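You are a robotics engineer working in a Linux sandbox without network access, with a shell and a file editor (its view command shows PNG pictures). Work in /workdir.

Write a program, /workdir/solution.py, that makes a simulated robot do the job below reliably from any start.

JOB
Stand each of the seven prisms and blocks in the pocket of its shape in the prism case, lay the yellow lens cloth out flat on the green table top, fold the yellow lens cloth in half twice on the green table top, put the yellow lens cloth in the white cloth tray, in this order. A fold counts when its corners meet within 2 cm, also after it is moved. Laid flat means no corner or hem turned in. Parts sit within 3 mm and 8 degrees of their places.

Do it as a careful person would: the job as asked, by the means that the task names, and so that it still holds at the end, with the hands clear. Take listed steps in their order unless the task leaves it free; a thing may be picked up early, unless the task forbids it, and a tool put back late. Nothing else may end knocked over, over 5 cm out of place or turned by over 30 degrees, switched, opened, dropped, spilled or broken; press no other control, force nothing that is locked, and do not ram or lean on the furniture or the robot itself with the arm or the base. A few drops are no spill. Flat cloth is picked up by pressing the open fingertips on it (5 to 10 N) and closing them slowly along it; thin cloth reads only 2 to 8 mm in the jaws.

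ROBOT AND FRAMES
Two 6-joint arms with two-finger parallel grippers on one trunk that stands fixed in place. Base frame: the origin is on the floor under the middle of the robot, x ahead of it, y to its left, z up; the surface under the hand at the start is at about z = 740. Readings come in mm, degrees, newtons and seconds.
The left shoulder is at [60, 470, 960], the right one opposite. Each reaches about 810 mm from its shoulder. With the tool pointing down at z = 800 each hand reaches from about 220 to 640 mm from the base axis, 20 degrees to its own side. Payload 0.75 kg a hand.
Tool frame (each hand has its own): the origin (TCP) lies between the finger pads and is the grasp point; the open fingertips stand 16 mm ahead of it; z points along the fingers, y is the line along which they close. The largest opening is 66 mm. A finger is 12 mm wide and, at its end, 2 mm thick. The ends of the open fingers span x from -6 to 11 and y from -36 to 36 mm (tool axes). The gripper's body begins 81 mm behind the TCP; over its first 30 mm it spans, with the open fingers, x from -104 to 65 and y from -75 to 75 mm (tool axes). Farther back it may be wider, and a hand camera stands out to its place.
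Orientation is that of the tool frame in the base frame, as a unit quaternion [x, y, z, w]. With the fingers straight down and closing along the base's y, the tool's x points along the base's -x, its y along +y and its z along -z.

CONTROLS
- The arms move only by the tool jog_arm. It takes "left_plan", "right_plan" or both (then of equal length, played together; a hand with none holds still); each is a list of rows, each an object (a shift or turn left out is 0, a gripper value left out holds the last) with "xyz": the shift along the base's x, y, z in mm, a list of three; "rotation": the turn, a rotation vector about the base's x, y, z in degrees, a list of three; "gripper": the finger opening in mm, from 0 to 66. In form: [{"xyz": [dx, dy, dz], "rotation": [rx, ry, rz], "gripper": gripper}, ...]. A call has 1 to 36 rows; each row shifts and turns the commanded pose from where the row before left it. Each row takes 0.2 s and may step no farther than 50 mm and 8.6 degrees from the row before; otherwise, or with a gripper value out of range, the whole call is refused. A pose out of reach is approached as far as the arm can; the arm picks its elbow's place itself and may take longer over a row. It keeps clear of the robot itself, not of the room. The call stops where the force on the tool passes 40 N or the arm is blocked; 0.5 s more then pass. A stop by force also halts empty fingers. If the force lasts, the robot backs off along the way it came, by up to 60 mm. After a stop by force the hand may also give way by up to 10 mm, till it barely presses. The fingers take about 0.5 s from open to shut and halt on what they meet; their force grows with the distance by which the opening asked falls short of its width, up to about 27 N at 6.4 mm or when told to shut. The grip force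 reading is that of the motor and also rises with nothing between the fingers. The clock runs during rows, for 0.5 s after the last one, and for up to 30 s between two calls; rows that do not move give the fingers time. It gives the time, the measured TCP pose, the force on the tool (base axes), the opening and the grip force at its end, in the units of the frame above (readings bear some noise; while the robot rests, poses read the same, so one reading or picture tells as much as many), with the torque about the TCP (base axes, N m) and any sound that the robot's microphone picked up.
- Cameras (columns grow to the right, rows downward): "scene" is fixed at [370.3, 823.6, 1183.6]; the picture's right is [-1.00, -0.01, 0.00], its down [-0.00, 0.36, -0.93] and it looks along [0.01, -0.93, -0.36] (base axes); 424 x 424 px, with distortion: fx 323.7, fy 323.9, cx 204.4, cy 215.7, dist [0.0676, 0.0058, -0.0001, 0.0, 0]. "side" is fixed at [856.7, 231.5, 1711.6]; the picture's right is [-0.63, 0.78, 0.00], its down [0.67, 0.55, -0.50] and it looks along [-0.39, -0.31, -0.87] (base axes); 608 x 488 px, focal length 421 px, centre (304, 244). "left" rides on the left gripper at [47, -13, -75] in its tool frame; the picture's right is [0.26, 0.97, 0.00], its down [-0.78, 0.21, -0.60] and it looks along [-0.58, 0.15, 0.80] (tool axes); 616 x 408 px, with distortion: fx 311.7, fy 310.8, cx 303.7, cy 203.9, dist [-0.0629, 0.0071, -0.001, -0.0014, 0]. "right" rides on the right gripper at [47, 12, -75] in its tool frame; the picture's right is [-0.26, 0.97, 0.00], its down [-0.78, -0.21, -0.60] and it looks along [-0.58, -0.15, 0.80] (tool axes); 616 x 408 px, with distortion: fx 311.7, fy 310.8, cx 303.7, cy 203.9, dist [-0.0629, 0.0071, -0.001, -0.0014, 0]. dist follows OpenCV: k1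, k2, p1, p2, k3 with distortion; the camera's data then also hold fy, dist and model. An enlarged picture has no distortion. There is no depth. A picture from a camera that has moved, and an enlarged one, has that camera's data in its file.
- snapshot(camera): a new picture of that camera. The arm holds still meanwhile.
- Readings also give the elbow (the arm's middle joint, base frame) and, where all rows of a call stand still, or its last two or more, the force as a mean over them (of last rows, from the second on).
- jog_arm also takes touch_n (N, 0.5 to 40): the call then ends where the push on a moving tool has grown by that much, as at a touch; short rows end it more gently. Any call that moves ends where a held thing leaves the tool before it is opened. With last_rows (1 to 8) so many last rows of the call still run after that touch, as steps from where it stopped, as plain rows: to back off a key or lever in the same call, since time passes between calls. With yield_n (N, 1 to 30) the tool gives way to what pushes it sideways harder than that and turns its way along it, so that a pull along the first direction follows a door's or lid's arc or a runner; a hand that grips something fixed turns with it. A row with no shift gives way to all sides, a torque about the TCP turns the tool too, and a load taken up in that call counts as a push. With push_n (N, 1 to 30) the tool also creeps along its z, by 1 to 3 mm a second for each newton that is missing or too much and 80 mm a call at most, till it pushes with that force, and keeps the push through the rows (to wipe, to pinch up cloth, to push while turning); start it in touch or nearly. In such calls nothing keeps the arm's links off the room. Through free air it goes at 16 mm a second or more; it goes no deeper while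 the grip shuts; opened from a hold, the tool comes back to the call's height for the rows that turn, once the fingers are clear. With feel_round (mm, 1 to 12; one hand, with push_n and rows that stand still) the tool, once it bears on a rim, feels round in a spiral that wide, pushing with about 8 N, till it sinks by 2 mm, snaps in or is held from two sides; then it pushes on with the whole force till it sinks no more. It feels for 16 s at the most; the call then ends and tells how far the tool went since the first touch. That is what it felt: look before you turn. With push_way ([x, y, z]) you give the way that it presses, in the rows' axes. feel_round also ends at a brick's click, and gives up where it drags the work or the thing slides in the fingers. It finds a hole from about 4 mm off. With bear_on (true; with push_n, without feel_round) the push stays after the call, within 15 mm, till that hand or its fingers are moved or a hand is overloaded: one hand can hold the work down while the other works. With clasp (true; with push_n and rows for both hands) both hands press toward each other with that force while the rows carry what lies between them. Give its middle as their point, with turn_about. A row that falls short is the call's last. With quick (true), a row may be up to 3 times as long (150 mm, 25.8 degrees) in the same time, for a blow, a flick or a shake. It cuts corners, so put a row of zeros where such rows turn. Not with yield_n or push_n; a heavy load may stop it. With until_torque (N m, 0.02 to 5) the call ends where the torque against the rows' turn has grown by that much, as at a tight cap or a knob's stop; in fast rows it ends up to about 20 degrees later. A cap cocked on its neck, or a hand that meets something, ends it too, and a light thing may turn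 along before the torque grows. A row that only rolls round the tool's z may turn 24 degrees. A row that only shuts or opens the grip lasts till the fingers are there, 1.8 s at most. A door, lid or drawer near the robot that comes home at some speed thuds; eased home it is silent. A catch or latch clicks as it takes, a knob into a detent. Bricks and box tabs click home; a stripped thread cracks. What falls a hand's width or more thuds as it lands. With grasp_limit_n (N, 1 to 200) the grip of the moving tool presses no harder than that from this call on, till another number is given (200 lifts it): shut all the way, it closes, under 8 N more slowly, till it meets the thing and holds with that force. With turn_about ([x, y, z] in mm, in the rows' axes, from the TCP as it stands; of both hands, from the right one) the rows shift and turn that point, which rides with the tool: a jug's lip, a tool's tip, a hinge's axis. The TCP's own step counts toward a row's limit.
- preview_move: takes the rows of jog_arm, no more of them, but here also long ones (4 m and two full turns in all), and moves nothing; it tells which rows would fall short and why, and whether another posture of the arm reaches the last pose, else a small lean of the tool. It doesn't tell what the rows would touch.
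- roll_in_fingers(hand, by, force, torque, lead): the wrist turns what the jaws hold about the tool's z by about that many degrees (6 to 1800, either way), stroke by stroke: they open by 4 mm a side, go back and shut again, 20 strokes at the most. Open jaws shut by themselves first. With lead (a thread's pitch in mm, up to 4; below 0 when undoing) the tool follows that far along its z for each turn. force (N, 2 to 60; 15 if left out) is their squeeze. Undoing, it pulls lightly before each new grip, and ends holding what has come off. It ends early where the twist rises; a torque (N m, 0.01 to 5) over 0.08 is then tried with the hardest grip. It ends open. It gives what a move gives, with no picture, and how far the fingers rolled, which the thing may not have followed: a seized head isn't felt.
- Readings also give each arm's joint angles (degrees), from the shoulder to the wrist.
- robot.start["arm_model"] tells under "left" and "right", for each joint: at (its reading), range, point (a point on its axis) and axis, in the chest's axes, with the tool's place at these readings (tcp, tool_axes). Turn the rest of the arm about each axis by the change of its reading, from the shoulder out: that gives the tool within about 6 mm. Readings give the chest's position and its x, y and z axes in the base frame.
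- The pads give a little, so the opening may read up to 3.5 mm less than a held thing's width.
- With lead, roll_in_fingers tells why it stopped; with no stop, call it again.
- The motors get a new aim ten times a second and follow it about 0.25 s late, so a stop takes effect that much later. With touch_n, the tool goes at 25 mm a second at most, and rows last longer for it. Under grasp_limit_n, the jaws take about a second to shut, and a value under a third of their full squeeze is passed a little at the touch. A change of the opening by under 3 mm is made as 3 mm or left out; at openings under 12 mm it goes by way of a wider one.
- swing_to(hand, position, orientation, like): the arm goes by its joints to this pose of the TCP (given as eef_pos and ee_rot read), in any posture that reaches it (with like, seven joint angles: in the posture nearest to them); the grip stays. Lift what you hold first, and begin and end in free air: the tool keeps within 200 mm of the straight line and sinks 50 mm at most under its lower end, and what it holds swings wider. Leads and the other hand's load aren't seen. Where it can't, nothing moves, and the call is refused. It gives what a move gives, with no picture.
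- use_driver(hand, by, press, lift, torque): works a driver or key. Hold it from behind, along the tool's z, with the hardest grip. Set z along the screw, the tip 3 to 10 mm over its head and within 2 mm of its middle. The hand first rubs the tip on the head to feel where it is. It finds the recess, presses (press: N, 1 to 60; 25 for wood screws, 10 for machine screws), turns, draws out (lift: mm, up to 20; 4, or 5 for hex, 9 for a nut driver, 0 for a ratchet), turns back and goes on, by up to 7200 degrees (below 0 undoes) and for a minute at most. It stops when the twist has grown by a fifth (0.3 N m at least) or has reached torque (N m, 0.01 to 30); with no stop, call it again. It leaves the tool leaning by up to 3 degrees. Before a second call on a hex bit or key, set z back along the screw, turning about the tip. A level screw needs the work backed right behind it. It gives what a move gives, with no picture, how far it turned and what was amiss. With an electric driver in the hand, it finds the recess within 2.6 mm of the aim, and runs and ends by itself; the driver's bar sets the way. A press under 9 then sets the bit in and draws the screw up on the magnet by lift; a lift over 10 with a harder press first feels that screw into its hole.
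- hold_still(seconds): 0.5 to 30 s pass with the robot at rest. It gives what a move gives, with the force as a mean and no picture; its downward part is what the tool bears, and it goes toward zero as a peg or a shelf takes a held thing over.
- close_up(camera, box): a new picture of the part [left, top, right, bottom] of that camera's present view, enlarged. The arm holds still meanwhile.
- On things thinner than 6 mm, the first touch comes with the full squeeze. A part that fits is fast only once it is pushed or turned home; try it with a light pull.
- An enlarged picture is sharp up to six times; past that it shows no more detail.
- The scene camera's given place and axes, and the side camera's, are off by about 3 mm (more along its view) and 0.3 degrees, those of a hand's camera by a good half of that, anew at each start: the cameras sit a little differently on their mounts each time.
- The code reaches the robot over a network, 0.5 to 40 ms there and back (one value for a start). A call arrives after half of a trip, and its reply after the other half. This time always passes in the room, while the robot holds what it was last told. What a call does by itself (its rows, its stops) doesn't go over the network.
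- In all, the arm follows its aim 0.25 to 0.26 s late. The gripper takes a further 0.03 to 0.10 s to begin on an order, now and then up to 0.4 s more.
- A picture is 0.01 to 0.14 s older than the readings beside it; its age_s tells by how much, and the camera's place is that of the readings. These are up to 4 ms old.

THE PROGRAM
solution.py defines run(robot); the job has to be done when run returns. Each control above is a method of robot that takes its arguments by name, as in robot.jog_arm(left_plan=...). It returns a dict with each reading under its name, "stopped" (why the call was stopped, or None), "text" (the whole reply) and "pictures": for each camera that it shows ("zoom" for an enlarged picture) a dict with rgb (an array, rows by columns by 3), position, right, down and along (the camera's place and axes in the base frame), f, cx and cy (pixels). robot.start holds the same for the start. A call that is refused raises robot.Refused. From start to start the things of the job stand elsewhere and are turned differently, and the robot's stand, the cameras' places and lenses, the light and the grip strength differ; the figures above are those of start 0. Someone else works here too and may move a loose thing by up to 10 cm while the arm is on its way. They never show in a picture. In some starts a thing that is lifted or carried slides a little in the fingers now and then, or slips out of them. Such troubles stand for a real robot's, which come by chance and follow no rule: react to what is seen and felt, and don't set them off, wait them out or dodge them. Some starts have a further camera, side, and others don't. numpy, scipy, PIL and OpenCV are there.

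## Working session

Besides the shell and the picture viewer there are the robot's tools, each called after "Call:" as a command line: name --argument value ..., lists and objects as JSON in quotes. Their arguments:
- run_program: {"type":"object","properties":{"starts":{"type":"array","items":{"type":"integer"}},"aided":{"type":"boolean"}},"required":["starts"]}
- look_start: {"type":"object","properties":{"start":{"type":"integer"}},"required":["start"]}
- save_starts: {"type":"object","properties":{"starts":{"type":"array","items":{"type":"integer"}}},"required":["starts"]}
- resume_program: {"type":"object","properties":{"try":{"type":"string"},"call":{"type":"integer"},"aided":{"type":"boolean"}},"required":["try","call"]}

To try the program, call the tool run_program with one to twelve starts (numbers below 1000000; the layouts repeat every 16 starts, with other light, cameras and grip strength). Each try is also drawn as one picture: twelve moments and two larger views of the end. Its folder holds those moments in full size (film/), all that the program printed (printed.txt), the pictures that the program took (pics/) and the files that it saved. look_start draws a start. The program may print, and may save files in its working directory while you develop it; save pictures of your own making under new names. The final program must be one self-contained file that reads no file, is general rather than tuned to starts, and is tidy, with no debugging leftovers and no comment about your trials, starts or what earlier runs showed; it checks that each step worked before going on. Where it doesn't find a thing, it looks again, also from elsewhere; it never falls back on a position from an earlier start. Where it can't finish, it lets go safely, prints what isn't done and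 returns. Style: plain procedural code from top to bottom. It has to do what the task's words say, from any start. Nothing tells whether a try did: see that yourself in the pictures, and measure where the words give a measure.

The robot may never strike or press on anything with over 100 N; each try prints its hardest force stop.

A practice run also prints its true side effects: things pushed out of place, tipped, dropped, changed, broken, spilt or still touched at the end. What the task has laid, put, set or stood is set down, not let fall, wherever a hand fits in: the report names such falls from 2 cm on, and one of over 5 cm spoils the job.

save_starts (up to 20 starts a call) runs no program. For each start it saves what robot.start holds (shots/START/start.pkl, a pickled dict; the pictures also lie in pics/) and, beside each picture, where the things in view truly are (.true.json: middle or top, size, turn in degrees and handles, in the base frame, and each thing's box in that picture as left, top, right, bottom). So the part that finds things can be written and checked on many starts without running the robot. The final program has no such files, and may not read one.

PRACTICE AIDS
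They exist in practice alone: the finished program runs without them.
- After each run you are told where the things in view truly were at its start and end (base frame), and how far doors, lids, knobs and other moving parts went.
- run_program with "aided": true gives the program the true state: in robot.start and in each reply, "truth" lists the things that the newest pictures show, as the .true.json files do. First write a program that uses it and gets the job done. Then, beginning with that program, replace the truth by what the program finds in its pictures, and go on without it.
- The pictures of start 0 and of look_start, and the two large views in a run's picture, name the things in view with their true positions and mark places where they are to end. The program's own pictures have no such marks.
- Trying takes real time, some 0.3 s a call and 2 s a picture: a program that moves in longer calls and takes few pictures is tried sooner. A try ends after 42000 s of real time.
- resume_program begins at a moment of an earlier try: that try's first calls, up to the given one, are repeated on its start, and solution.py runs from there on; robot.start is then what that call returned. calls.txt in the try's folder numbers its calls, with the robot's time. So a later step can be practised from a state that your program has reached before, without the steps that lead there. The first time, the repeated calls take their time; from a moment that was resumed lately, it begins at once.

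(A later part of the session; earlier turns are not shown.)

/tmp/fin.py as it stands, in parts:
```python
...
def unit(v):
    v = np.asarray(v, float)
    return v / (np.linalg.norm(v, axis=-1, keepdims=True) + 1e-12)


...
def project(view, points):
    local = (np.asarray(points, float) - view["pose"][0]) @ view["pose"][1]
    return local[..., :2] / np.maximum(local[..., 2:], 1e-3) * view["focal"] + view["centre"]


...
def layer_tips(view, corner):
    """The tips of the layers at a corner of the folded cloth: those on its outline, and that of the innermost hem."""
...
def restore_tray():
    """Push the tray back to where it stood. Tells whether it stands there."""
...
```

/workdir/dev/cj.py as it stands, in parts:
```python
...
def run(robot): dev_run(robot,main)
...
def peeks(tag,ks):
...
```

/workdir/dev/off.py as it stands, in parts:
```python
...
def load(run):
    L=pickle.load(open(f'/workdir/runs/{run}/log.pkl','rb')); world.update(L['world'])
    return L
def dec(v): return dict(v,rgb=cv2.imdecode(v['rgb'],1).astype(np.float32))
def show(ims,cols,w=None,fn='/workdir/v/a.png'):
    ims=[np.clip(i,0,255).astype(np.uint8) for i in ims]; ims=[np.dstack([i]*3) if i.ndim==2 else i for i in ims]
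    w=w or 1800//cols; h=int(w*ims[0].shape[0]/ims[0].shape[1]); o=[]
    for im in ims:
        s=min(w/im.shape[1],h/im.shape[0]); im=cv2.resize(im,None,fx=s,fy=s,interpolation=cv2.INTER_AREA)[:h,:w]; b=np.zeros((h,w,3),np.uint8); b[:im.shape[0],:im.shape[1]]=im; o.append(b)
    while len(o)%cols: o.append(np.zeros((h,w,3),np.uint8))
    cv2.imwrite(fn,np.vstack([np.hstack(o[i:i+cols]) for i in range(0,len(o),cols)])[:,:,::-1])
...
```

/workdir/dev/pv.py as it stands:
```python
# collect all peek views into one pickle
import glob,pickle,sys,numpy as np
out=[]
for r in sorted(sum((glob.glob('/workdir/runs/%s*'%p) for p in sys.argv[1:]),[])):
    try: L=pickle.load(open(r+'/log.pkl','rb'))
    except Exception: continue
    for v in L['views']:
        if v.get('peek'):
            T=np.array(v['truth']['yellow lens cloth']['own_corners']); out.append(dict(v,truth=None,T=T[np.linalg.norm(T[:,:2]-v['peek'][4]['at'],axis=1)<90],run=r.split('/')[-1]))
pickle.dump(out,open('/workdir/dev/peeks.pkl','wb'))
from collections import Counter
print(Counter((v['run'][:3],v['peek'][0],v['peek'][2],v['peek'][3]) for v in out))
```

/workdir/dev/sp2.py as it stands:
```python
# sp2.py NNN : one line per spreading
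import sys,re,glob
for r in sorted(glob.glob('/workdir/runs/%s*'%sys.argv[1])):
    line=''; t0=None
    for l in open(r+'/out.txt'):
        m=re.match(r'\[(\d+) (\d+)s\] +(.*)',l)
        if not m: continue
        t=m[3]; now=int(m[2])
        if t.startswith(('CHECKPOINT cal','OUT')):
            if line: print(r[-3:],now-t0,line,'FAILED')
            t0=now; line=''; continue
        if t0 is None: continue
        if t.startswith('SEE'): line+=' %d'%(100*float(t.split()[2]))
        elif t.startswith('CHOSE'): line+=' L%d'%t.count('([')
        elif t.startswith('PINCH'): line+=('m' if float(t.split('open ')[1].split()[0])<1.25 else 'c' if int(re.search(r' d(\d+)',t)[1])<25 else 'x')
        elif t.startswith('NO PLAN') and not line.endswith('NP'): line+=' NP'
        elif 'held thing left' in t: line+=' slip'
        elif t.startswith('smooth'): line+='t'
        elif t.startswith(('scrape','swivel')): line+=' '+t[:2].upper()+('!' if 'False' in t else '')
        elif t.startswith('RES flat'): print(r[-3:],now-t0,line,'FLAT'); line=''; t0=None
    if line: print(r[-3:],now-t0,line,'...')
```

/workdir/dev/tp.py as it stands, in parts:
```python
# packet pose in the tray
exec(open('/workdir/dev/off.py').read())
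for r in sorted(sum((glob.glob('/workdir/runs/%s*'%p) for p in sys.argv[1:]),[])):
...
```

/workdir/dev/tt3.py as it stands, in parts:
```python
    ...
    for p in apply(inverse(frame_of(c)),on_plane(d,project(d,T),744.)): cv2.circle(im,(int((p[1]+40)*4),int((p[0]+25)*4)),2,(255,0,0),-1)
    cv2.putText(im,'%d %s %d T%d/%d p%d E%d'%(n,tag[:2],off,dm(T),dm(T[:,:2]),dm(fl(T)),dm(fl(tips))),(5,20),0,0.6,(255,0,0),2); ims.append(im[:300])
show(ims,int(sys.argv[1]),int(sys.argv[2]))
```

Call:
run_program --starts '[103,105,106,108,109,107,102,97,104,99,100,101]' --aided true

```text
start 103: the program ran to its end; ended at 861 s after 442 calls; force stops 0; side effects: optics tray was pushed out of place; picture: runs/114_start103/film.png
truly, at the start (base frame, mm): prism case middle [563.0, 272.0, 749.0], turned 98.0 degrees; triangular prism middle [318.0, 314.0, 761.0], turned -59.0 degrees; half round block middle [296.0, 469.0, 761.0], turned -92.0 degrees; right angle prism middle [358.0, 486.0, 761.0], turned -74.0 degrees; oblong block middle [300.0, 374.0, 761.0], turned -44.0 degrees; round rod lens middle [384.0, 281.0, 761.0], turned 101.0 degrees; splitter cube middle [359.0, 429.0, 761.0], turned -64.0 degrees; trapezoid prism middle [365.0, 367.0, 761.0], turned -96.0 degrees; yellow lens cloth middle [584.0, -218.0, 763.0], its own corners [[542.0, -127.0, 741.0], [592.0, -215.0, 740.0], [653.0, -335.0, 741.0], [535.0, -246.0, 741.0]], 20% lying open; green table top top [635.0, 350.0, 740.0], turned -90.0 degrees; white cloth tray inside top [376.0, -202.0, 743.0], turned -100.0 degrees; white cloth tray middle [376.0, -202.0, 752.0], turned -100.0 degrees; black pad middle [332.0, 398.0, 743.0], turned -84.0 degrees
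truly, at the end (base frame, mm): prism case middle [563.0, 272.0, 749.0], turned 98.0 degrees; triangular prism middle [318.0, 314.0, 761.0], turned -59.0 degrees; half round block middle [296.0, 469.0, 761.0], turned -92.0 degrees; right angle prism middle [358.0, 486.0, 761.0], turned -74.0 degrees; oblong block middle [300.0, 374.0, 761.0], turned -44.0 degrees; round rod lens middle [384.0, 281.0, 761.0], turned 101.0 degrees; splitter cube middle [359.0, 429.0, 761.0], turned -64.0 degrees; trapezoid prism middle [365.0, 367.0, 761.0], turned -96.0 degrees; yellow lens cloth middle [364.0, -245.0, 745.0], its own corners [[290.0, -284.0, 752.0], [203.0, -213.0, 701.0], [314.0, -268.0, 743.0], [555.0, -255.0, 750.0]], 56% lying open; green table top top [635.0, 350.0, 740.0], turned -90.0 degrees; white cloth tray inside top [360.0, -503.0, 743.0], turned -99.0 degrees; white cloth tray middle [360.0, -503.0, 752.0], turned -99.0 degrees; black pad middle [332.0, 398.0, 743.0], turned -84.0 degrees
EXC ck']>LIMIT+100 and world.get('phase')=='spread': raise RuntimeError('time')
                                                                              ^^^^^^^^^^^^^^^^^^^^^^^^^^
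RuntimeError: time

start 105: the program ran to its end; ended at 635 s after 318 calls; force stops 0; side effects: none; picture: runs/114_start105/film.png
truly, at the start (base frame, mm): prism case middle [569.0, 392.0, 749.0], turned -59.0 degrees; triangular prism middle [315.0, 281.0, 761.0], turned 114.0 degrees; half round block middle [309.0, 476.0, 761.0], turned -99.0 degrees; right angle prism middle [373.0, 485.0, 761.0], turned -81.0 degrees; oblong block middle [304.0, 396.0, 761.0], turned -11.0 degrees; round rod lens middle [386.0, 278.0, 761.0], turned 14.0 degrees; splitter cube middle [367.0, 428.0, 761.0], turned -71.0 degrees; trapezoid prism middle [366.0, 366.0, 761.0], turned -103.0 degrees; yellow lens cloth middle [656.0, -263.0, 757.0], its own corners [[602.0, -205.0, 741.0], [672.0, -231.0, 741.0], [726.0, -388.0, 741.0], [670.0, -214.0, 746.0]], 20% lying open; green table top top [635.0, 350.0, 740.0], turned -90.0 degrees; white cloth tray inside top [387.0, -147.0, 743.0], turned -72.0 degrees; white cloth tray middle [387.0, -147.0, 752.0], turned -72.0 degrees; black pad middle [337.0, 400.0, 743.0], turned -91.0 degrees
truly, at the end (base frame, mm): prism case middle [569.0, 392.0, 749.0], turned -59.0 degrees; triangular prism middle [315.0, 281.0, 761.0], turned 114.0 degrees; half round block middle [309.0, 476.0, 761.0], turned -99.0 degrees; right angle prism middle [373.0, 485.0, 761.0], turned -81.0 degrees; oblong block middle [304.0, 396.0, 761.0], turned -11.0 degrees; round rod lens middle [386.0, 278.0, 761.0], turned 14.0 degrees; splitter cube middle [367.0, 428.0, 761.0], turned -71.0 degrees; trapezoid prism middle [366.0, 366.0, 761.0], turned -103.0 degrees; yellow lens cloth middle [373.0, 20.0, 743.0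], its own corners [[244.0, -69.0, 745.0], [514.0, -36.0, 742.0], [517.0, -38.0, 741.0], [249.0, -70.0, 745.0]], 47% lying open; green table top top [635.0, 350.0, 740.0], turned -90.0 degrees; white cloth tray inside top [372.0, -149.0, 743.0], turned -69.0 degrees; black pad middle [337.0, 400.0, 743.0], turned -91.0 degrees; white cloth tray middle [372.0, -149.0, 752.0], turned -69.0 degrees
Not done: folding the cloth twice with its corners meeting
Not done: putting the cloth in the tray

start 106: the program ran to its end; ended at 876 s after 426 calls; force stops 0; side effects: optics tray was pushed out of place; picture: runs/114_start106/film.png
truly, at the start (base frame, mm): prism case middle [564.0, 441.0, 749.0], turned -11.0 degrees; triangular prism middle [309.0, 318.0, 761.0], turned -66.0 degrees; half round block middle [307.0, 475.0, 761.0], turned -99.0 degrees; right angle prism middle [371.0, 484.0, 761.0], turned -81.0 degrees; oblong block middle [302.0, 396.0, 761.0], turned -11.0 degrees; round rod lens middle [354.0, 380.0, 761.0], turned -103.0 degrees; splitter cube middle [364.0, 427.0, 761.0], turned -71.0 degrees; trapezoid prism middle [489.0, 299.0, 755.0], turned -176.0 degrees; yellow lens cloth middle [583.0, -275.0, 758.0], its own corners [[530.0, -202.0, 741.0], [605.0, -255.0, 740.0], [648.0, -397.0, 741.0], [555.0, -252.0, 778.0]], 20% lying open; green table top top [635.0, 350.0, 740.0], turned -90.0 degrees; white cloth tray inside top [370.0, -211.0, 743.0], turned -83.0 degrees; black pad middle [334.0, 400.0, 743.0], turned -91.0 degrees; white cloth tray middle [370.0, -211.0, 752.0], turned -83.0 degrees
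truly, at the end (base frame, mm): prism case middle [564.0, 441.0, 749.0], turned -11.0 degrees; triangular prism middle [309.0, 318.0, 761.0], turned -66.0 degrees; half round block middle [307.0, 475.0, 761.0], turned -99.0 degrees; right angle prism middle [371.0, 484.0, 761.0], turned -81.0 degrees; oblong block middle [302.0, 396.0, 761.0], turned -11.0 degrees; round rod lens middle [354.0, 380.0, 761.0], turned -103.0 degrees; splitter cube middle [364.0, 427.0, 761.0], turned -71.0 degrees; trapezoid prism middle [489.0, 299.0, 755.0], turned -176.0 degrees; yellow lens cloth middle [450.0, 6.0, 741.0], its own corners [[292.0, -129.0, 741.0], [321.0, 159.0, 747.0], [605.0, 139.0, 741.0], [581.0, -146.0, 741.0]], 99% lying open; green table top top [635.0, 350.0, 740.0], turned -90.0 degrees; white cloth tray inside top [383.0, -412.0, 743.0], turned -83.0 degrees; white cloth tray middle [383.0, -412.0, 752.0], turned -83.0 degrees; black pad middle [334.0, 400.0, 743.0], turned -91.0 degrees
EXC ck']>LIMIT+100 and world.get('phase')=='spread': raise RuntimeError('time')
                                                                              ^^^^^^^^^^^^^^^^^^^^^^^^^^
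RuntimeError: time

start 108: the program ran to its end; ended at 974 s after 486 calls; force stops 0; side effects: none; picture: runs/114_start108/film.png
truly, at the start (base frame, mm): prism case middle [587.0, 369.0, 749.0], turned -179.0 degrees; triangular prism middle [310.0, 313.0, 761.0], turned -63.0 degrees; half round block middle [300.0, 470.0, 761.0], turned -96.0 degrees; right angle prism middle [359.0, 538.0, 758.0], turned 113.0 degrees; oblong block middle [295.0, 407.0, 761.0], turned -81.0 degrees; round rod lens middle [365.0, 305.0, 761.0], turned -88.0 degrees; splitter cube middle [360.0, 425.0, 761.0], turned -68.0 degrees; trapezoid prism middle [361.0, 363.0, 761.0], turned -100.0 degrees; yellow lens cloth middle [609.0, -305.0, 758.0], its own corners [[552.0, -225.0, 741.0], [629.0, -269.0, 741.0], [699.0, -425.0, 741.0], [553.0, -307.0, 763.0]], 22% lying open; green table top top [635.0, 350.0, 740.0], turned -90.0 degrees; white cloth tray inside top [359.0, -247.0, 743.0], turned -84.0 degrees; black pad middle [331.0, 396.0, 743.0], turned -88.0 degrees; white cloth tray middle [359.0, -247.0, 752.0], turned -84.0 degrees
truly, at the end (base frame, mm): prism case middle [587.0, 369.0, 749.0], turned -179.0 degrees; triangular prism middle [310.0, 313.0, 761.0], turned -63.0 degrees; half round block middle [300.0, 470.0, 761.0], turned -96.0 degrees; right angle prism middle [359.0, 538.0, 758.0], turned 113.0 degrees; oblong block middle [295.0, 407.0, 761.0], turned -81.0 degrees; round rod lens middle [365.0, 305.0, 761.0], turned -88.0 degrees; splitter cube middle [360.0, 425.0, 761.0], turned -68.0 degrees; trapezoid prism middle [361.0, 363.0, 761.0], turned -100.0 degrees; yellow lens cloth middle [383.0, -238.0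, 748.0], its own corners [[329.0, -160.0, 745.0], [327.0, -164.0, 750.0], [328.0, -161.0, 752.0], [341.0, -164.0, 750.0]], 24% lying open; green table top top [635.0, 350.0, 740.0], turned -90.0 degrees; white cloth tray inside top [364.0, -242.0, 743.0], turned -85.0 degrees; black pad middle [331.0, 396.0, 743.0], turned -88.0 degrees; white cloth tray middle [364.0, -242.0, 752.0], turned -85.0 degrees
Not done: putting the cloth in the tray

start 109: the program ran to its end; ended at 864 s after 435 calls; force stops 0; side effects: none; picture: runs/114_start109/film.png
truly, at the start (base frame, mm): prism case middle [589.0, 407.0, 749.0], turned 28.0 degrees; triangular prism middle [302.0, 316.0, 761.0], turned -66.0 degrees; half round block middle [298.0, 473.0, 761.0], turned -99.0 degrees; right angle prism middle [359.0, 509.0, 761.0], turned -39.0 degrees; oblong block middle [294.0, 393.0, 761.0], turned -11.0 degrees; round rod lens middle [385.0, 257.0, 758.0], turned -56.0 degrees; splitter cube middle [365.0, 435.0, 761.0], turned -95.0 degrees; trapezoid prism middle [375.0, 337.0, 761.0], turned -167.0 degrees; yellow lens cloth middle [611.0, -298.0, 755.0], its own corners [[575.0, -217.0, 741.0], [640.0, -278.0, 741.0], [683.0, -424.0, 741.0], [572.0, -355.0, 741.0]], 22% lying open; green table top top [635.0, 350.0, 740.0], turned -90.0 degrees; white cloth tray inside top [368.0, -220.0, 743.0], turned -85.0 degrees; black pad middle [326.0, 398.0, 743.0], turned -91.0 degrees; white cloth tray middle [368.0, -220.0, 752.0], turned -85.0 degrees
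truly, at the end (base frame, mm): prism case middle [589.0, 407.0, 749.0], turned 28.0 degrees; triangular prism middle [302.0, 316.0, 761.0], turned -66.0 degrees; half round block middle [298.0, 473.0, 761.0], turned -99.0 degrees; right angle prism middle [359.0, 509.0, 761.0], turned -39.0 degrees; oblong block middle [294.0, 393.0, 761.0], turned -11.0 degrees; round rod lens middle [385.0, 257.0, 758.0], turned -56.0 degrees; splitter cube middle [365.0, 435.0, 761.0], turned -95.0 degrees; trapezoid prism middle [375.0, 337.0, 761.0], turned -167.0 degrees; yellow lens cloth middle [411.0, -57.0, 744.0], its own corners [[530.0, -148.0, 743.0], [265.0, -97.0, 741.0], [260.0, -117.0, 744.0], [528.0, -149.0, 743.0]], 45% lying open; green table top top [635.0, 350.0, 740.0], turned -90.0 degrees; white cloth tray inside top [367.0, -214.0, 743.0], turned -84.0 degrees; black pad middle [326.0, 398.0, 743.0], turned -91.0 degrees; white cloth tray middle [367.0, -214.0, 752.0], turned -84.0 degrees
Not done: folding the cloth twice with its corners meeting
Not done: putting the cloth in the tray

start 107: the program ran to its end; ended at 860 s after 421 calls; force stops 0; side effects: none; picture: runs/114_start107/film.png
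truly, at the start (base frame, mm): prism case middle [568.0, 323.0, 749.0], turned -115.0 degrees; triangular prism middle [319.0, 260.0, 757.0], turned 97.0 degrees; half round block middle [307.0, 475.0, 761.0], turned -98.0 degrees; right angle prism middle [367.0, 510.0, 761.0], turned 63.0 degrees; oblong block middle [303.0, 395.0, 761.0], turned -10.0 degrees; round rod lens middle [379.0, 250.0, 753.0], turned 177.0 degrees; splitter cube middle [365.0, 428.0, 761.0], turned -70.0 degrees; trapezoid prism middle [415.0, 336.0, 755.0], turned 85.0 degrees; yellow lens cloth middle [562.0, -284.0, 757.0], its own corners [[526.0, -193.0, 741.0], [595.0, -265.0, 741.0], [653.0, -408.0, 741.0], [544.0, -254.0, 787.0]], 21% lying open; green table top top [635.0, 350.0, 740.0], turned -90.0 degrees; white cloth tray inside top [387.0, -244.0, 743.0], turned -76.0 degrees; black pad middle [335.0, 400.0, 743.0], turned -90.0 degrees; white cloth tray middle [387.0, -244.0, 752.0], turned -76.0 degrees
truly, at the end (base frame, mm): prism case middle [568.0, 323.0, 749.0], turned -115.0 degrees; triangular prism middle [319.0, 260.0, 757.0], turned 97.0 degrees; half round block middle [307.0, 475.0, 761.0], turned -98.0 degrees; right angle prism middle [367.0, 510.0, 761.0], turned 63.0 degrees; oblong block middle [303.0, 395.0, 761.0], turned -10.0 degrees; round rod lens middle [379.0, 250.0, 753.0], turned 177.0 degrees; splitter cube middle [365.0, 428.0, 761.0], turned -70.0 degrees; trapezoid prism middle [415.0, 336.0, 755.0], turned 85.0 degrees; yellow lens cloth middle [398.0, -70.0, 743.0], its own corners [[263.0, -143.0, 741.0], [266.0, -143.0, 747.0], [538.0, -135.0, 745.0], [535.0, -136.0, 744.0]], 46% lying open; green table top top [635.0, 350.0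, 740.0], turned -90.0 degrees; white cloth tray inside top [379.0, -238.0, 743.0], turned -77.0 degrees; black pad middle [335.0, 400.0, 743.0], turned -90.0 degrees; white cloth tray middle [379.0, -238.0, 752.0], turned -77.0 degrees
Not done: folding the cloth twice with its corners meeting
Not done: putting the cloth in the tray

start 102: the program ran to its end; ended at 629 s after 318 calls; force stops 0; side effects: none; picture: runs/114_start102/film.png
truly, at the start (base frame, mm): prism case middle [563.0, 422.0, 749.0], turned 102.0 degrees; triangular prism middle [301.0, 303.0, 761.0], turned -25.0 degrees; half round block middle [306.0, 475.0, 761.0], turned -98.0 degrees; right angle prism middle [384.0, 506.0, 761.0], turned -7.0 degrees; oblong block middle [303.0, 395.0, 761.0], turned -10.0 degrees; round rod lens middle [394.0, 251.0, 755.0], turned 120.0 degrees; splitter cube middle [365.0, 428.0, 761.0], turned -70.0 degrees; trapezoid prism middle [387.0, 361.0, 761.0], turned -44.0 degrees; yellow lens cloth middle [612.0, -292.0, 757.0], its own corners [[560.0, -193.0, 741.0], [637.0, -259.0, 741.0], [694.0, -429.0, 741.0], [574.0, -267.0, 763.0]], 22% lying open; green table top top [635.0, 350.0, 740.0], turned -90.0 degrees; white cloth tray inside top [380.0, -208.0, 743.0], turned -76.0 degrees; black pad middle [335.0, 400.0, 743.0], turned -90.0 degrees; white cloth tray middle [380.0, -208.0, 752.0], turned -76.0 degrees
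truly, at the end (base frame, mm): prism case middle [563.0, 422.0, 749.0], turned 102.0 degrees; triangular prism middle [301.0, 303.0, 761.0], turned -25.0 degrees; half round block middle [306.0, 475.0, 761.0], turned -98.0 degrees; right angle prism middle [384.0, 506.0, 761.0], turned -7.0 degrees; oblong block middle [303.0, 395.0, 761.0], turned -10.0 degrees; round rod lens middle [394.0, 251.0, 755.0], turned 120.0 degrees; splitter cube middle [365.0, 428.0, 761.0], turned -70.0 degrees; trapezoid prism middle [387.0, 361.0, 761.0], turned -44.0 degrees; yellow lens cloth middle [381.0, -205.0, 747.0], its own corners [[305.0, -147.0, 745.0], [309.0, -149.0, 752.0], [305.0, -156.0, 752.0], [311.0, -147.0, 751.0]], 25% lying open; green table top top [635.0, 350.0, 740.0], turned -90.0 degrees; white cloth tray inside top [370.0, -204.0, 743.0], turned -76.0 degrees; black pad middle [335.0, 400.0, 743.0], turned -90.0 degrees; white cloth tray middle [370.0, -204.0, 752.0], turned -76.0 degrees
Not done: folding the cloth twice with its corners meeting
Not done: putting the cloth in the tray

start 97: the program ran to its end; ended at 686 s after 355 calls; force stops 0; side effects: none; picture: runs/114_start97/film.png
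truly, at the start (base frame, mm): prism case middle [589.0, 359.0, 749.0], turned -54.0 degrees; triangular prism middle [312.0, 317.0, 761.0], turned -65.0 degrees; half round block middle [307.0, 475.0, 761.0], turned -98.0 degrees; right angle prism middle [387.0, 527.0, 761.0], turned 12.0 degrees; oblong block middle [303.0, 395.0, 761.0], turned -10.0 degrees; round rod lens middle [398.0, 250.0, 755.0], turned 97.0 degrees; splitter cube middle [365.0, 428.0, 761.0], turned -70.0 degrees; trapezoid prism middle [383.0, 337.0, 761.0], turned 130.0 degrees; yellow lens cloth middle [562.0, -253.0, 755.0], its own corners [[566.0, -176.0, 741.0], [595.0, -231.0, 742.0], [619.0, -382.0, 741.0], [512.0, -257.0, 745.0]], 23% lying open; green table top top [635.0, 350.0, 740.0], turned -90.0 degrees; white cloth tray inside top [383.0, -244.0, 743.0], turned -106.0 degrees; black pad middle [335.0, 400.0, 743.0], turned -90.0 degrees; white cloth tray middle [383.0, -244.0, 752.0], turned -106.0 degrees
truly, at the end (base frame, mm): prism case middle [589.0, 359.0, 749.0], turned -54.0 degrees; triangular prism middle [312.0, 317.0, 761.0], turned -65.0 degrees; half round block middle [307.0, 475.0, 761.0], turned -98.0 degrees; right angle prism middle [387.0, 527.0, 761.0], turned 12.0 degrees; oblong block middle [303.0, 395.0, 761.0], turned -10.0 degrees; round rod lens middle [398.0, 250.0, 755.0], turned 97.0 degrees; splitter cube middle [365.0, 428.0, 761.0], turned -70.0 degrees; trapezoid prism middle [383.0, 337.0, 761.0], turned 130.0 degrees; yellow lens cloth middle [414.0, -65.0, 743.0], its own corners [[262.0, -104.0, 744.0], [536.0, -158.0, 741.0], [533.0, -167.0, 741.0], [266.0, -104.0, 745.0]], 48% lying open; green table top top [635.0,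 350.0, 740.0], turned -90.0 degrees; white cloth tray inside top [398.0, -242.0, 743.0], turned -107.0 degrees; black pad middle [335.0, 400.0, 743.0], turned -90.0 degrees; white cloth tray middle [398.0, -242.0, 752.0], turned -107.0 degrees
Not done: folding the cloth twice with its corners meeting
Not done: putting the cloth in the tray

start 104: the program ran to its end; ended at 900 s after 449 calls; force stops 0; side effects: none; picture: runs/114_start104/film.png
truly, at the start (base frame, mm): prism case middle [551.0, 356.0, 749.0], turned 96.0 degrees; triangular prism middle [317.0, 320.0, 761.0], turned -65.0 degrees; half round block middle [310.0, 477.0, 761.0], turned -98.0 degrees; right angle prism middle [404.0, 532.0, 760.0], turned 130.0 degrees; oblong block middle [307.0, 397.0, 761.0], turned -10.0 degrees; round rod lens middle [372.0, 311.0, 761.0], turned -90.0 degrees; splitter cube middle [373.0, 450.0, 761.0], turned 51.0 degrees; trapezoid prism middle [385.0, 394.0, 761.0], turned -141.0 degrees; yellow lens cloth middle [596.0, -279.0, 757.0], its own corners [[603.0, -200.0, 741.0], [620.0, -272.0, 741.0], [589.0, -413.0, 742.0], [564.0, -297.0, 766.0]], 19% lying open; green table top top [635.0, 350.0, 740.0], turned -90.0 degrees; white cloth tray inside top [393.0, -221.0, 743.0], turned -102.0 degrees; black pad middle [339.0, 403.0, 743.0], turned -90.0 degrees; white cloth tray middle [393.0, -221.0, 752.0], turned -102.0 degrees
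truly, at the end (base frame, mm): prism case middle [551.0, 356.0, 749.0], turned 96.0 degrees; triangular prism middle [317.0, 320.0, 761.0], turned -65.0 degrees; half round block middle [310.0, 477.0, 761.0], turned -98.0 degrees; right angle prism middle [404.0, 532.0, 760.0], turned 130.0 degrees; oblong block middle [307.0, 397.0, 761.0], turned -10.0 degrees; round rod lens middle [372.0, 311.0, 761.0], turned -90.0 degrees; splitter cube middle [373.0, 450.0, 761.0], turned 51.0 degrees; trapezoid prism middle [385.0, 394.0, 761.0], turned -141.0 degrees; yellow lens cloth middle [427.0, -47.0, 743.0], its own corners [[551.0, -145.0, 742.0], [551.0, -143.0, 743.0], [277.0, -92.0, 746.0], [274.0, -81.0, 741.0]], 49% lying open; green table top top [635.0, 350.0, 740.0], turned -90.0 degrees; white cloth tray inside top [408.0, -219.0, 743.0], turned -103.0 degrees; black pad middle [339.0, 403.0, 743.0], turned -90.0 degrees; white cloth tray middle [408.0, -219.0, 752.0], turned -103.0 degrees
Not done: folding the cloth twice with its corners meeting
Not done: putting the cloth in the tray

start 99: the program ran to its end; ended at 864 s after 439 calls; force stops 0; side effects: optics tray was pushed out of place; picture: runs/114_start99/film.png
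truly, at the start (base frame, mm): prism case middle [592.0, 361.0, 749.0], turned 171.0 degrees; triangular prism middle [308.0, 332.0, 761.0], turned -164.0 degrees; half round block middle [306.0, 475.0, 761.0], turned -98.0 degrees; right angle prism middle [383.0, 513.0, 761.0], turned -52.0 degrees; oblong block middle [303.0, 395.0, 761.0], turned -10.0 degrees; round rod lens middle [385.0, 339.0, 761.0], turned 2.0 degrees; splitter cube middle [365.0, 428.0, 761.0], turned -70.0 degrees; trapezoid prism middle [410.0, 398.0, 757.0], turned -96.0 degrees; yellow lens cloth middle [576.0, -270.0, 758.0], its own corners [[520.0, -188.0, 741.0], [578.0, -225.0, 741.0], [643.0, -383.0, 741.0], [527.0, -318.0, 741.0]], 24% lying open; green table top top [635.0, 350.0, 740.0], turned -90.0 degrees; white cloth tray inside top [384.0, -163.0, 743.0], turned -104.0 degrees; black pad middle [335.0, 400.0, 743.0], turned -90.0 degrees; white cloth tray middle [384.0, -163.0, 752.0], turned -104.0 degrees
truly, at the end (base frame, mm): prism case middle [592.0, 361.0, 749.0], turned 171.0 degrees; triangular prism middle [308.0, 332.0, 761.0], turned -164.0 degrees; half round block middle [306.0, 475.0, 761.0], turned -98.0 degrees; right angle prism middle [383.0, 513.0, 761.0], turned -52.0 degrees; oblong block middle [303.0, 395.0, 761.0], turned -10.0 degrees; round rod lens middle [385.0, 339.0, 761.0], turned 2.0 degrees; splitter cube middle [365.0, 428.0, 761.0], turned -70.0 degrees; trapezoid prism middle [410.0, 398.0, 757.0], turned -96.0 degrees; yellow lens cloth middle [428.0, 2.0, 742.0], its own corners [[283.0, 147.0, 741.0], [295.0, -142.0, 741.0], [571.0, -135.0, 745.0], [575.0, 137.0, 741.0]], 95% lying open; green table top top [635.0, 350.0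, 740.0], turned -90.0 degrees; white cloth tray inside top [364.0, -425.0, 743.0], turned -104.0 degrees; white cloth tray middle [364.0, -425.0, 752.0], turned -104.0 degrees; black pad middle [335.0, 400.0, 743.0], turned -90.0 degrees
EXC ck']>LIMIT+100 and world.get('phase')=='spread': raise RuntimeError('time')
                                                                              ^^^^^^^^^^^^^^^^^^^^^^^^^^
RuntimeError: time

start 100: the program ran to its end; ended at 862 s after 421 calls; force stops 0; side effects: optics tray was pushed out of place; picture: runs/114_start100/film.png
truly, at the start (base frame, mm): prism case middle [584.0, 200.0, 749.0], turned -50.0 degrees; triangular prism middle [313.0, 132.0, 761.0], turned -165.0 degrees; half round block middle [294.0, 276.0, 761.0], turned -88.0 degrees; right angle prism middle [357.0, 328.0, 761.0], turned -38.0 degrees; oblong block middle [303.0, 211.0, 761.0], turned -8.0 degrees; round rod lens middle [381.0, 122.0, 761.0], turned -80.0 degrees; splitter cube middle [359.0, 240.0, 761.0], turned -60.0 degrees; trapezoid prism middle [370.0, 178.0, 761.0], turned -92.0 degrees; yellow lens cloth middle [596.0, -466.0, 757.0], its own corners [[605.0, -364.0, 743.0], [602.0, -464.0, 741.0], [629.0, -601.0, 741.0], [539.0, -517.0, 753.0]], 22% lying open; green table top top [635.0, 150.0, 740.0], turned -90.0 degrees; white cloth tray inside top [385.0, -420.0, 743.0], turned -83.0 degrees; white cloth tray middle [385.0, -420.0, 752.0], turned -83.0 degrees; black pad middle [334.0, 207.0, 743.0], turned -80.0 degrees
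truly, at the end (base frame, mm): prism case middle [584.0, 200.0, 749.0], turned -50.0 degrees; triangular prism middle [313.0, 132.0, 761.0], turned -165.0 degrees; half round block middle [294.0, 276.0, 761.0], turned -88.0 degrees; right angle prism middle [357.0, 328.0, 761.0], turned -38.0 degrees; oblong block middle [303.0, 211.0, 761.0], turned -8.0 degrees; round rod lens middle [381.0, 122.0, 761.0], turned -80.0 degrees; splitter cube middle [359.0, 240.0, 761.0], turned -60.0 degrees; trapezoid prism middle [370.0, 178.0, 761.0], turned -92.0 degrees; yellow lens cloth middle [433.0, -114.0, 741.0], its own corners [[283.0, 30.0, 741.0], [572.0, 30.0, 746.0], [578.0, -253.0, 745.0], [300.0, -259.0, 756.0]], 98% lying open; green table top top [635.0, 150.0, 740.0], turned -90.0 degrees; white cloth tray inside top [390.0, -533.0, 743.0], turned -84.0 degrees; white cloth tray middle [390.0, -533.0, 752.0], turned -84.0 degrees; black pad middle [334.0, 207.0, 743.0], turned -80.0 degrees; blue t-shirt middle [587.0, 722.0, 784.0], its own corners (two of the hem, then the upper outer ends) [[493.0, 714.0, 743.0], [598.0, 741.0, 742.0], [507.0, 593.0, 752.0], [518.0, 782.0, 741.0]], the middle of its top edge [698.0, 690.0, 745.0], 12% lying open
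EXC ck']>LIMIT+100 and world.get('phase')=='spread': raise RuntimeError('time')
                                                                              ^^^^^^^^^^^^^^^^^^^^^^^^^^
RuntimeError: time

start 101: the program ran to its end; ended at 705 s after 388 calls; force stops 0; side effects: none; picture: runs/114_start101/film.png
truly, at the start (base frame, mm): prism case middle [575.0, 342.0, 749.0], turned 96.0 degrees; triangular prism middle [302.0, 299.0, 761.0], turned -60.0 degrees; half round block middle [307.0, 475.0, 761.0], turned -98.0 degrees; right angle prism middle [348.0, 543.0, 758.0], turned 105.0 degrees; oblong block middle [300.0, 366.0, 761.0], turned -161.0 degrees; round rod lens middle [375.0, 251.0, 753.0], turned -180.0 degrees; splitter cube middle [413.0, 430.0, 758.0], turned -81.0 degrees; trapezoid prism middle [366.0, 344.0, 761.0], turned -5.0 degrees; yellow lens cloth middle [595.0, -212.0, 760.0], its own corners [[570.0, -127.0, 741.0], [598.0, -208.0, 740.0], [661.0, -331.0, 741.0], [571.0, -242.0, 765.0]], 19% lying open; green table top top [635.0, 350.0, 740.0], turned -90.0 degrees; white cloth tray inside top [394.0, -195.0, 743.0], turned -98.0 degrees; white cloth tray middle [394.0, -195.0, 752.0], turned -98.0 degrees; black pad middle [335.0, 400.0, 743.0], turned -90.0 degrees
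truly, at the end (base frame, mm): prism case middle [575.0, 342.0, 749.0], turned 96.0 degrees; triangular prism middle [302.0, 299.0, 761.0], turned -60.0 degrees; half round block middle [307.0, 475.0, 761.0], turned -98.0 degrees; right angle prism middle [348.0, 543.0, 758.0], turned 105.0 degrees; oblong block middle [300.0, 366.0, 761.0], turned -161.0 degrees; round rod lens middle [375.0, 251.0, 753.0], turned -180.0 degrees; splitter cube middle [413.0, 430.0, 758.0], turned -81.0 degrees; trapezoid prism middle [366.0, 344.0, 761.0], turned -5.0 degrees; yellow lens cloth middle [426.0, -30.0, 743.0], its own corners [[284.0, -72.0, 759.0], [543.0, -96.0, 748.0], [562.0, -110.0, 741.0], [287.0, -77.0, 758.0]], 45% lying open; green table top top [635.0, 350.0, 740.0], turned -90.0 degrees; white cloth tray inside top [410.0, -190.0, 743.0], turned -99.0 degrees; black pad middle [335.0, 400.0, 743.0], turned -90.0 degrees; white cloth tray middle [410.0, -190.0, 752.0], turned -99.0 degrees
Not done: folding the cloth twice with its corners meeting
Not done: putting the cloth in the tray
```

```bash
cd /workdir; cat > dev/ov.sh <<'E'
for d in runs/$1_*; do echo -n "== ${d##*start}: "; grep -E "CHECKPOINT (prisms|flat)|OUT|SPREAD|ACCEPTED|verdict False|in tray|Traceback|restore_tray.*False" $d/out.txt | sed -E 's/^\[[0-9]+ //; s/CHECKPOINT //; s/^[0-9]+s\] SPREAD //; s/ tips [0-9]+ est//; s/ +/ /g' | cut -c1-70 | tr '\n' ';'; echo; done
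E
bash dev/ov.sh 114; python3 dev/nf.py 114; python3 dev/sp2.py 114 | cut -c1-330
```

```text
== 100: 70s] prisms 42;358s] flat 177;strip 40 [1.] true 2/2;strip 5 [1.] true 2/2;529s] OUT 1;862s] Traceback (most recent call last):;
== 101: 59s] prisms 37;512s] flat 288;strip 40 [19.] true 25/24;strip 5 [13.] true 25/24;674s] OUT 1;
== 102: 65s] prisms 37;296s] flat 143;strip 40 [6.] true 9/9;strip 5 [7.] true 9/9;strip 40 [1.] true 2/2;strip 5 [3.] true 2/2;packet 40 [8.] true 12/10;591s] in tray 10.49;tray 40 [9.] true 12/11;tray 5 [8.] true 12/11;598s] ACCEPTED;601s] OUT 1;
== 103: 81s] prisms 43;352s] flat 170;strip 40 [32.] true 18/17;strip 5 [25.] true 18/17;504s] OUT 1;861s] Traceback (most recent call last):;
== 104: 61s] prisms 37;324s] flat 157;strip 40 [5.] true 17/17;strip 5 [1.] true 17/17;strip 40 [1.] true 12/12;strip 5 [1.] true 12/12;477s] OUT 1;724s] flat 361;strip 40 [2.] true 4/4;strip 5 [1.] true 4/4;872s] OUT 1;
== 105: 62s] prisms 37;443s] flat 217;strip 40 [3.] true 2/2;strip 5 [3.] true 2/2;strip 40 [24.] true 5/4;strip 5 [1.] true 5/4;605s] OUT 1;
== 106: 66s] prisms 37;427s] flat 195;strip 40 [19.] true 6/5;strip 5 [13.] true 6/5;590s] OUT 1;876s] Traceback (most recent call last):;
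== 107: 58s] prisms 37;680s] flat 328;strip 40 [4.] true 3/3;strip 5 [1.] true 3/3;strip 40 [20.] true 5/2;strip 5 [25.] true 5/2;834s] OUT 1;
== 108: 61s] prisms 37;281s] flat 136;strip 40 [18.] true 10/7;strip 5 [6.] true 10/7;454s] OUT 1;659s] flat 319;strip 40 [6.] true 6/5;strip 5 [7.] true 6/5;strip 40 [5.] true 2/1;strip 5 [2.] true 2/1;packet 40 [15.] true 10/10;packet 5 [14.] true 10/10;953s] in tray -4.98;953s] OUT 2;
== 109: 64s] prisms 37;276s] flat 136;335s] verdict False true 9;335s] OUT 1;686s] flat 344;strip 40 [39.] true 4/4;strip 5 [1.] true 4/4;834s] OUT 1;
== 97: 61s] prisms 37;487s] flat 248;strip 40 [1.] true 9/9;strip 5 [1.] true 9/9;661s] OUT 1;
== 99: 60s] prisms 37;243s] flat 119;strip 40 [10.] true 10/10;strip 5 [9.] true 10/10;strip 40 [12.] true 10/5;strip 5 [8.] true 10/5;packet 40 [9.] true 10/10;packet 5 [10.] true 10/10;542s] in tray -10.56;542s] OUT 2;864s] Traceback (most recent call last):;
114
   near 24 fail 3 quartiles [0.48 0.77 0.88 0.92 0.92] >0.87: 0.50
   other 41 fail 3 quartiles [0.31 0.45 0.52 0.68 0.79] >0.87: 0.07
   far 2 fail 0 quartiles [0.84 0.85 0.87 0.89 0.9 ] >0.87: 0.50
100 264  19 L1mmc 41 L2cc 83t 83t 83 SW 84 SC 94t 94 FLAT
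100 333  47 L2mcx 35 L2cc 48 L2cc 87tt 89t 91 SW 91 SC 92tt ...
101 426  18 L1x 38 L2cx 57 L2xc 38 L2xc 28 L2xc 30 L2xc 25 L2xx 47 L2cc 88t 88t 91 FLAT
102 204  18 L1c 40 L2cc 83 L2mcc 93tt 93t 93 FLAT
103 243  19 L1c slip 18 L1x 26 L2xx 60 L2cc 93t 93tt 93 SW 93 FLAT
103 357  47 L2 slipxc 56 L2xx 43 L2cx 47 L2cmmc 31 L2cc 43 L2cx 42 L2cc 42 L2cc ...
104 236  18 L1x 28 L2cx 41 L2xc 77 L2cc 92t 93tt 92 FLAT
104 247  47 L2xc 51 L2xc 73 L2xc 74 L2 slipcc 92t 91tt 93 FLAT
105 341  17 L1x 32 L2xx 52 L2cx 63 SW 63 L2xx 67 L2xmx 63 L2cc 92t 91tt 91 FLAT
106 335  15 L1c 41 L2cx 47 L2cc 86 L2cc 89tt 89tt 88 SC 90t 91 FLAT
106 286  45 L2xc 50 L2xc 49 L2cmc 49 L2 slipcc 92tt 91tt ...
107 595  18 L1c 48 L2xc 73 L2mcx 85 L2mcc 91tt 92t 92 SC 92tt 92 SW 92 SC 93tt 93 SW 93 SW 92 SC 94tt 93 SW 92 FLAT
108 194  19 L1c 56 L2xmc 75 L2cx 91t 91t 92 FLAT
108 205  46 L2xc 50 L2cc 60 L2cc 92tt 91t 91 FLAT
109 186  19 L1x 35 L2xx 69 L2cc 91t 91tt 91 FLAT
109 351  39 L2cc 48 L2cc 37 L2cc 53 L2cx 53 L2cc 44 L2cc 88t 89tt 88 SW 90 FLAT
t97 399  20 L1mc 34 L2cmx 28 L2cc 55 L2cx 63 L2xc 57 L2cc 57 L2xc 89tt 89t 91 FLAT
t99 155  20 L1c 31 L2cc 91t 91tt 92 FLAT
t99 322  21 L1x 28 L2cx 54 L2cc 77 L2cx 93t 94tt 93 SW 91 SW 92 SW ...
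```

```bash
cd /workdir && cp dev/peeks.pkl dev/peeks_old.pkl; python3 dev/pv.py 113 114 | cut -c1-400; cat dev/off.py; cat > dev/tt5.py <<'E'
# tt5.py cols w 'filter' [override file]
exec(open('/workdir/dev/off.py').read())
if len(sys.argv)>4: exec(open(sys.argv[4]).read())
ims=[]; dm=lambda P:pdist(P).max(initial=0)
for v in pickle.load(open('/workdir/dev/peeks.pkl','rb')):
    tag,k,off,tilt,c,quad=v['peek']; tag=tag[5:]; run=v['run']; n=int(run.split('t')[-1]); T=v['T']
    d=dec(v); tips=layer_tips(d,c); sl=unit(T.mean(0)-d['pose'][0]); fl=lambda P:np.cross(P,sl); E=dm(fl(tips)); D=dm(T); P=dm(fl(T))
    if not eval(sys.argv[3]): continue
    im=np.ascontiguousarray(d['rgb'].clip(0,255).astype(np.uint8))
    for p in project(d,tips): cv2.circle(im,(int(p[0]),int(p[1])),9,(0,0,255),2)
    for p in project(d,T): cv2.circle(im,(int(p[0]),int(p[1])),4,(255,0,0),-1)
    cv2.putText(im,'%d %s %d T%d/%d p%d E%d'%(n,tag[:2],off,D,dm(T[:,:2]),P,E),(5,34),0,1.1,(255,0,0),3); ims.append(cv2.resize(im,(600,400)))
show(ims,int(sys.argv[1]),int(sys.argv[2]))
E
python3 dev/tt5.py 4 480 'E>P+7 or (E<2 and D>8)'
```

```text
Counter({('114', 'peek strip', 40, 52): 20, ('114', 'peek strip', 5, 52): 20, ('113', 'peek strip', 40, 52): 6, ('113', 'peek strip', 5, 52): 6, ('114', 'peek packet', 40, 52): 3, ('114', 'peek packet', 5, 52): 2, ('113', 'peek packet', 40, 52): 1, ('113', 'peek packet', 5, 52): 1, ('113', 'peek tray', 40, 52): 1, ('113', 'peek tray', 5, 52): 1, ('114', 'peek tray', 40, 52): 1, ('114', 'peek tray'
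import glob,pickle,sys,time,json
import os; os.path.exists("/workdir/v/a.png") and os.remove("/workdir/v/a.png")
exec(''.join(open(f).read() for f in sorted(glob.glob('/workdir/src/*.py'))))
np.set_printoptions(precision=2,suppress=True,linewidth=200)
class Fake:
    def __init__(s,n): s.start=pickle.load(open(f'/workdir/shots/{n%16}/start.pkl','rb'))
def truth0(n): return {t['name']:t for t in json.load(open(f'/workdir/shots/{n%16}/pics/000_side.true.json'))['things']}
def load(run):
    L=pickle.load(open(f'/workdir/runs/{run}/log.pkl','rb')); world.update(L['world'])
    return L
def dec(v): return dict(v,rgb=cv2.imdecode(v['rgb'],1).astype(np.float32))
def show(ims,cols,w=None,fn='/workdir/v/a.png'):
    ims=[np.clip(i,0,255).astype(np.uint8) for i in ims]; ims=[np.dstack([i]*3) if i.ndim==2 else i for i in ims]
    w=w or 1800//cols; h=int(w*ims[0].shape[0]/ims[0].shape[1]); o=[]
    for im in ims:
        s=min(w/im.shape[1],h/im.shape[0]); im=cv2.resize(im,None,fx=s,fy=s,interpolation=cv2.INTER_AREA)[:h,:w]; b=np.zeros((h,w,3),np.uint8); b[:im.shape[0],:im.shape[1]]=im; o.append(b)
    while len(o)%cols: o.append(np.zeros((h,w,3),np.uint8))
    cv2.imwrite(fn,np.vstack([np.hstack(o[i:i+cols]) for i in range(0,len(o),cols)])[:,:,::-1])
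def draw_prism(im,view,name,pose,col=(255,0,0)):
    fr=wire_frame(name,1.5); w=edges_in_sight(fr,apply(inverse(pose),view['pose'][0]))
    for p in project(view,apply(pose,fr[0][w>0])): cv2.circle(im,(int(p[0]*8),int(p[1]*8)),6,col,-1,cv2.LINE_AA,3)
    return im
def u8(v): return np.ascontiguousarray(np.clip(v['rgb'],0,255).astype(np.uint8))
```

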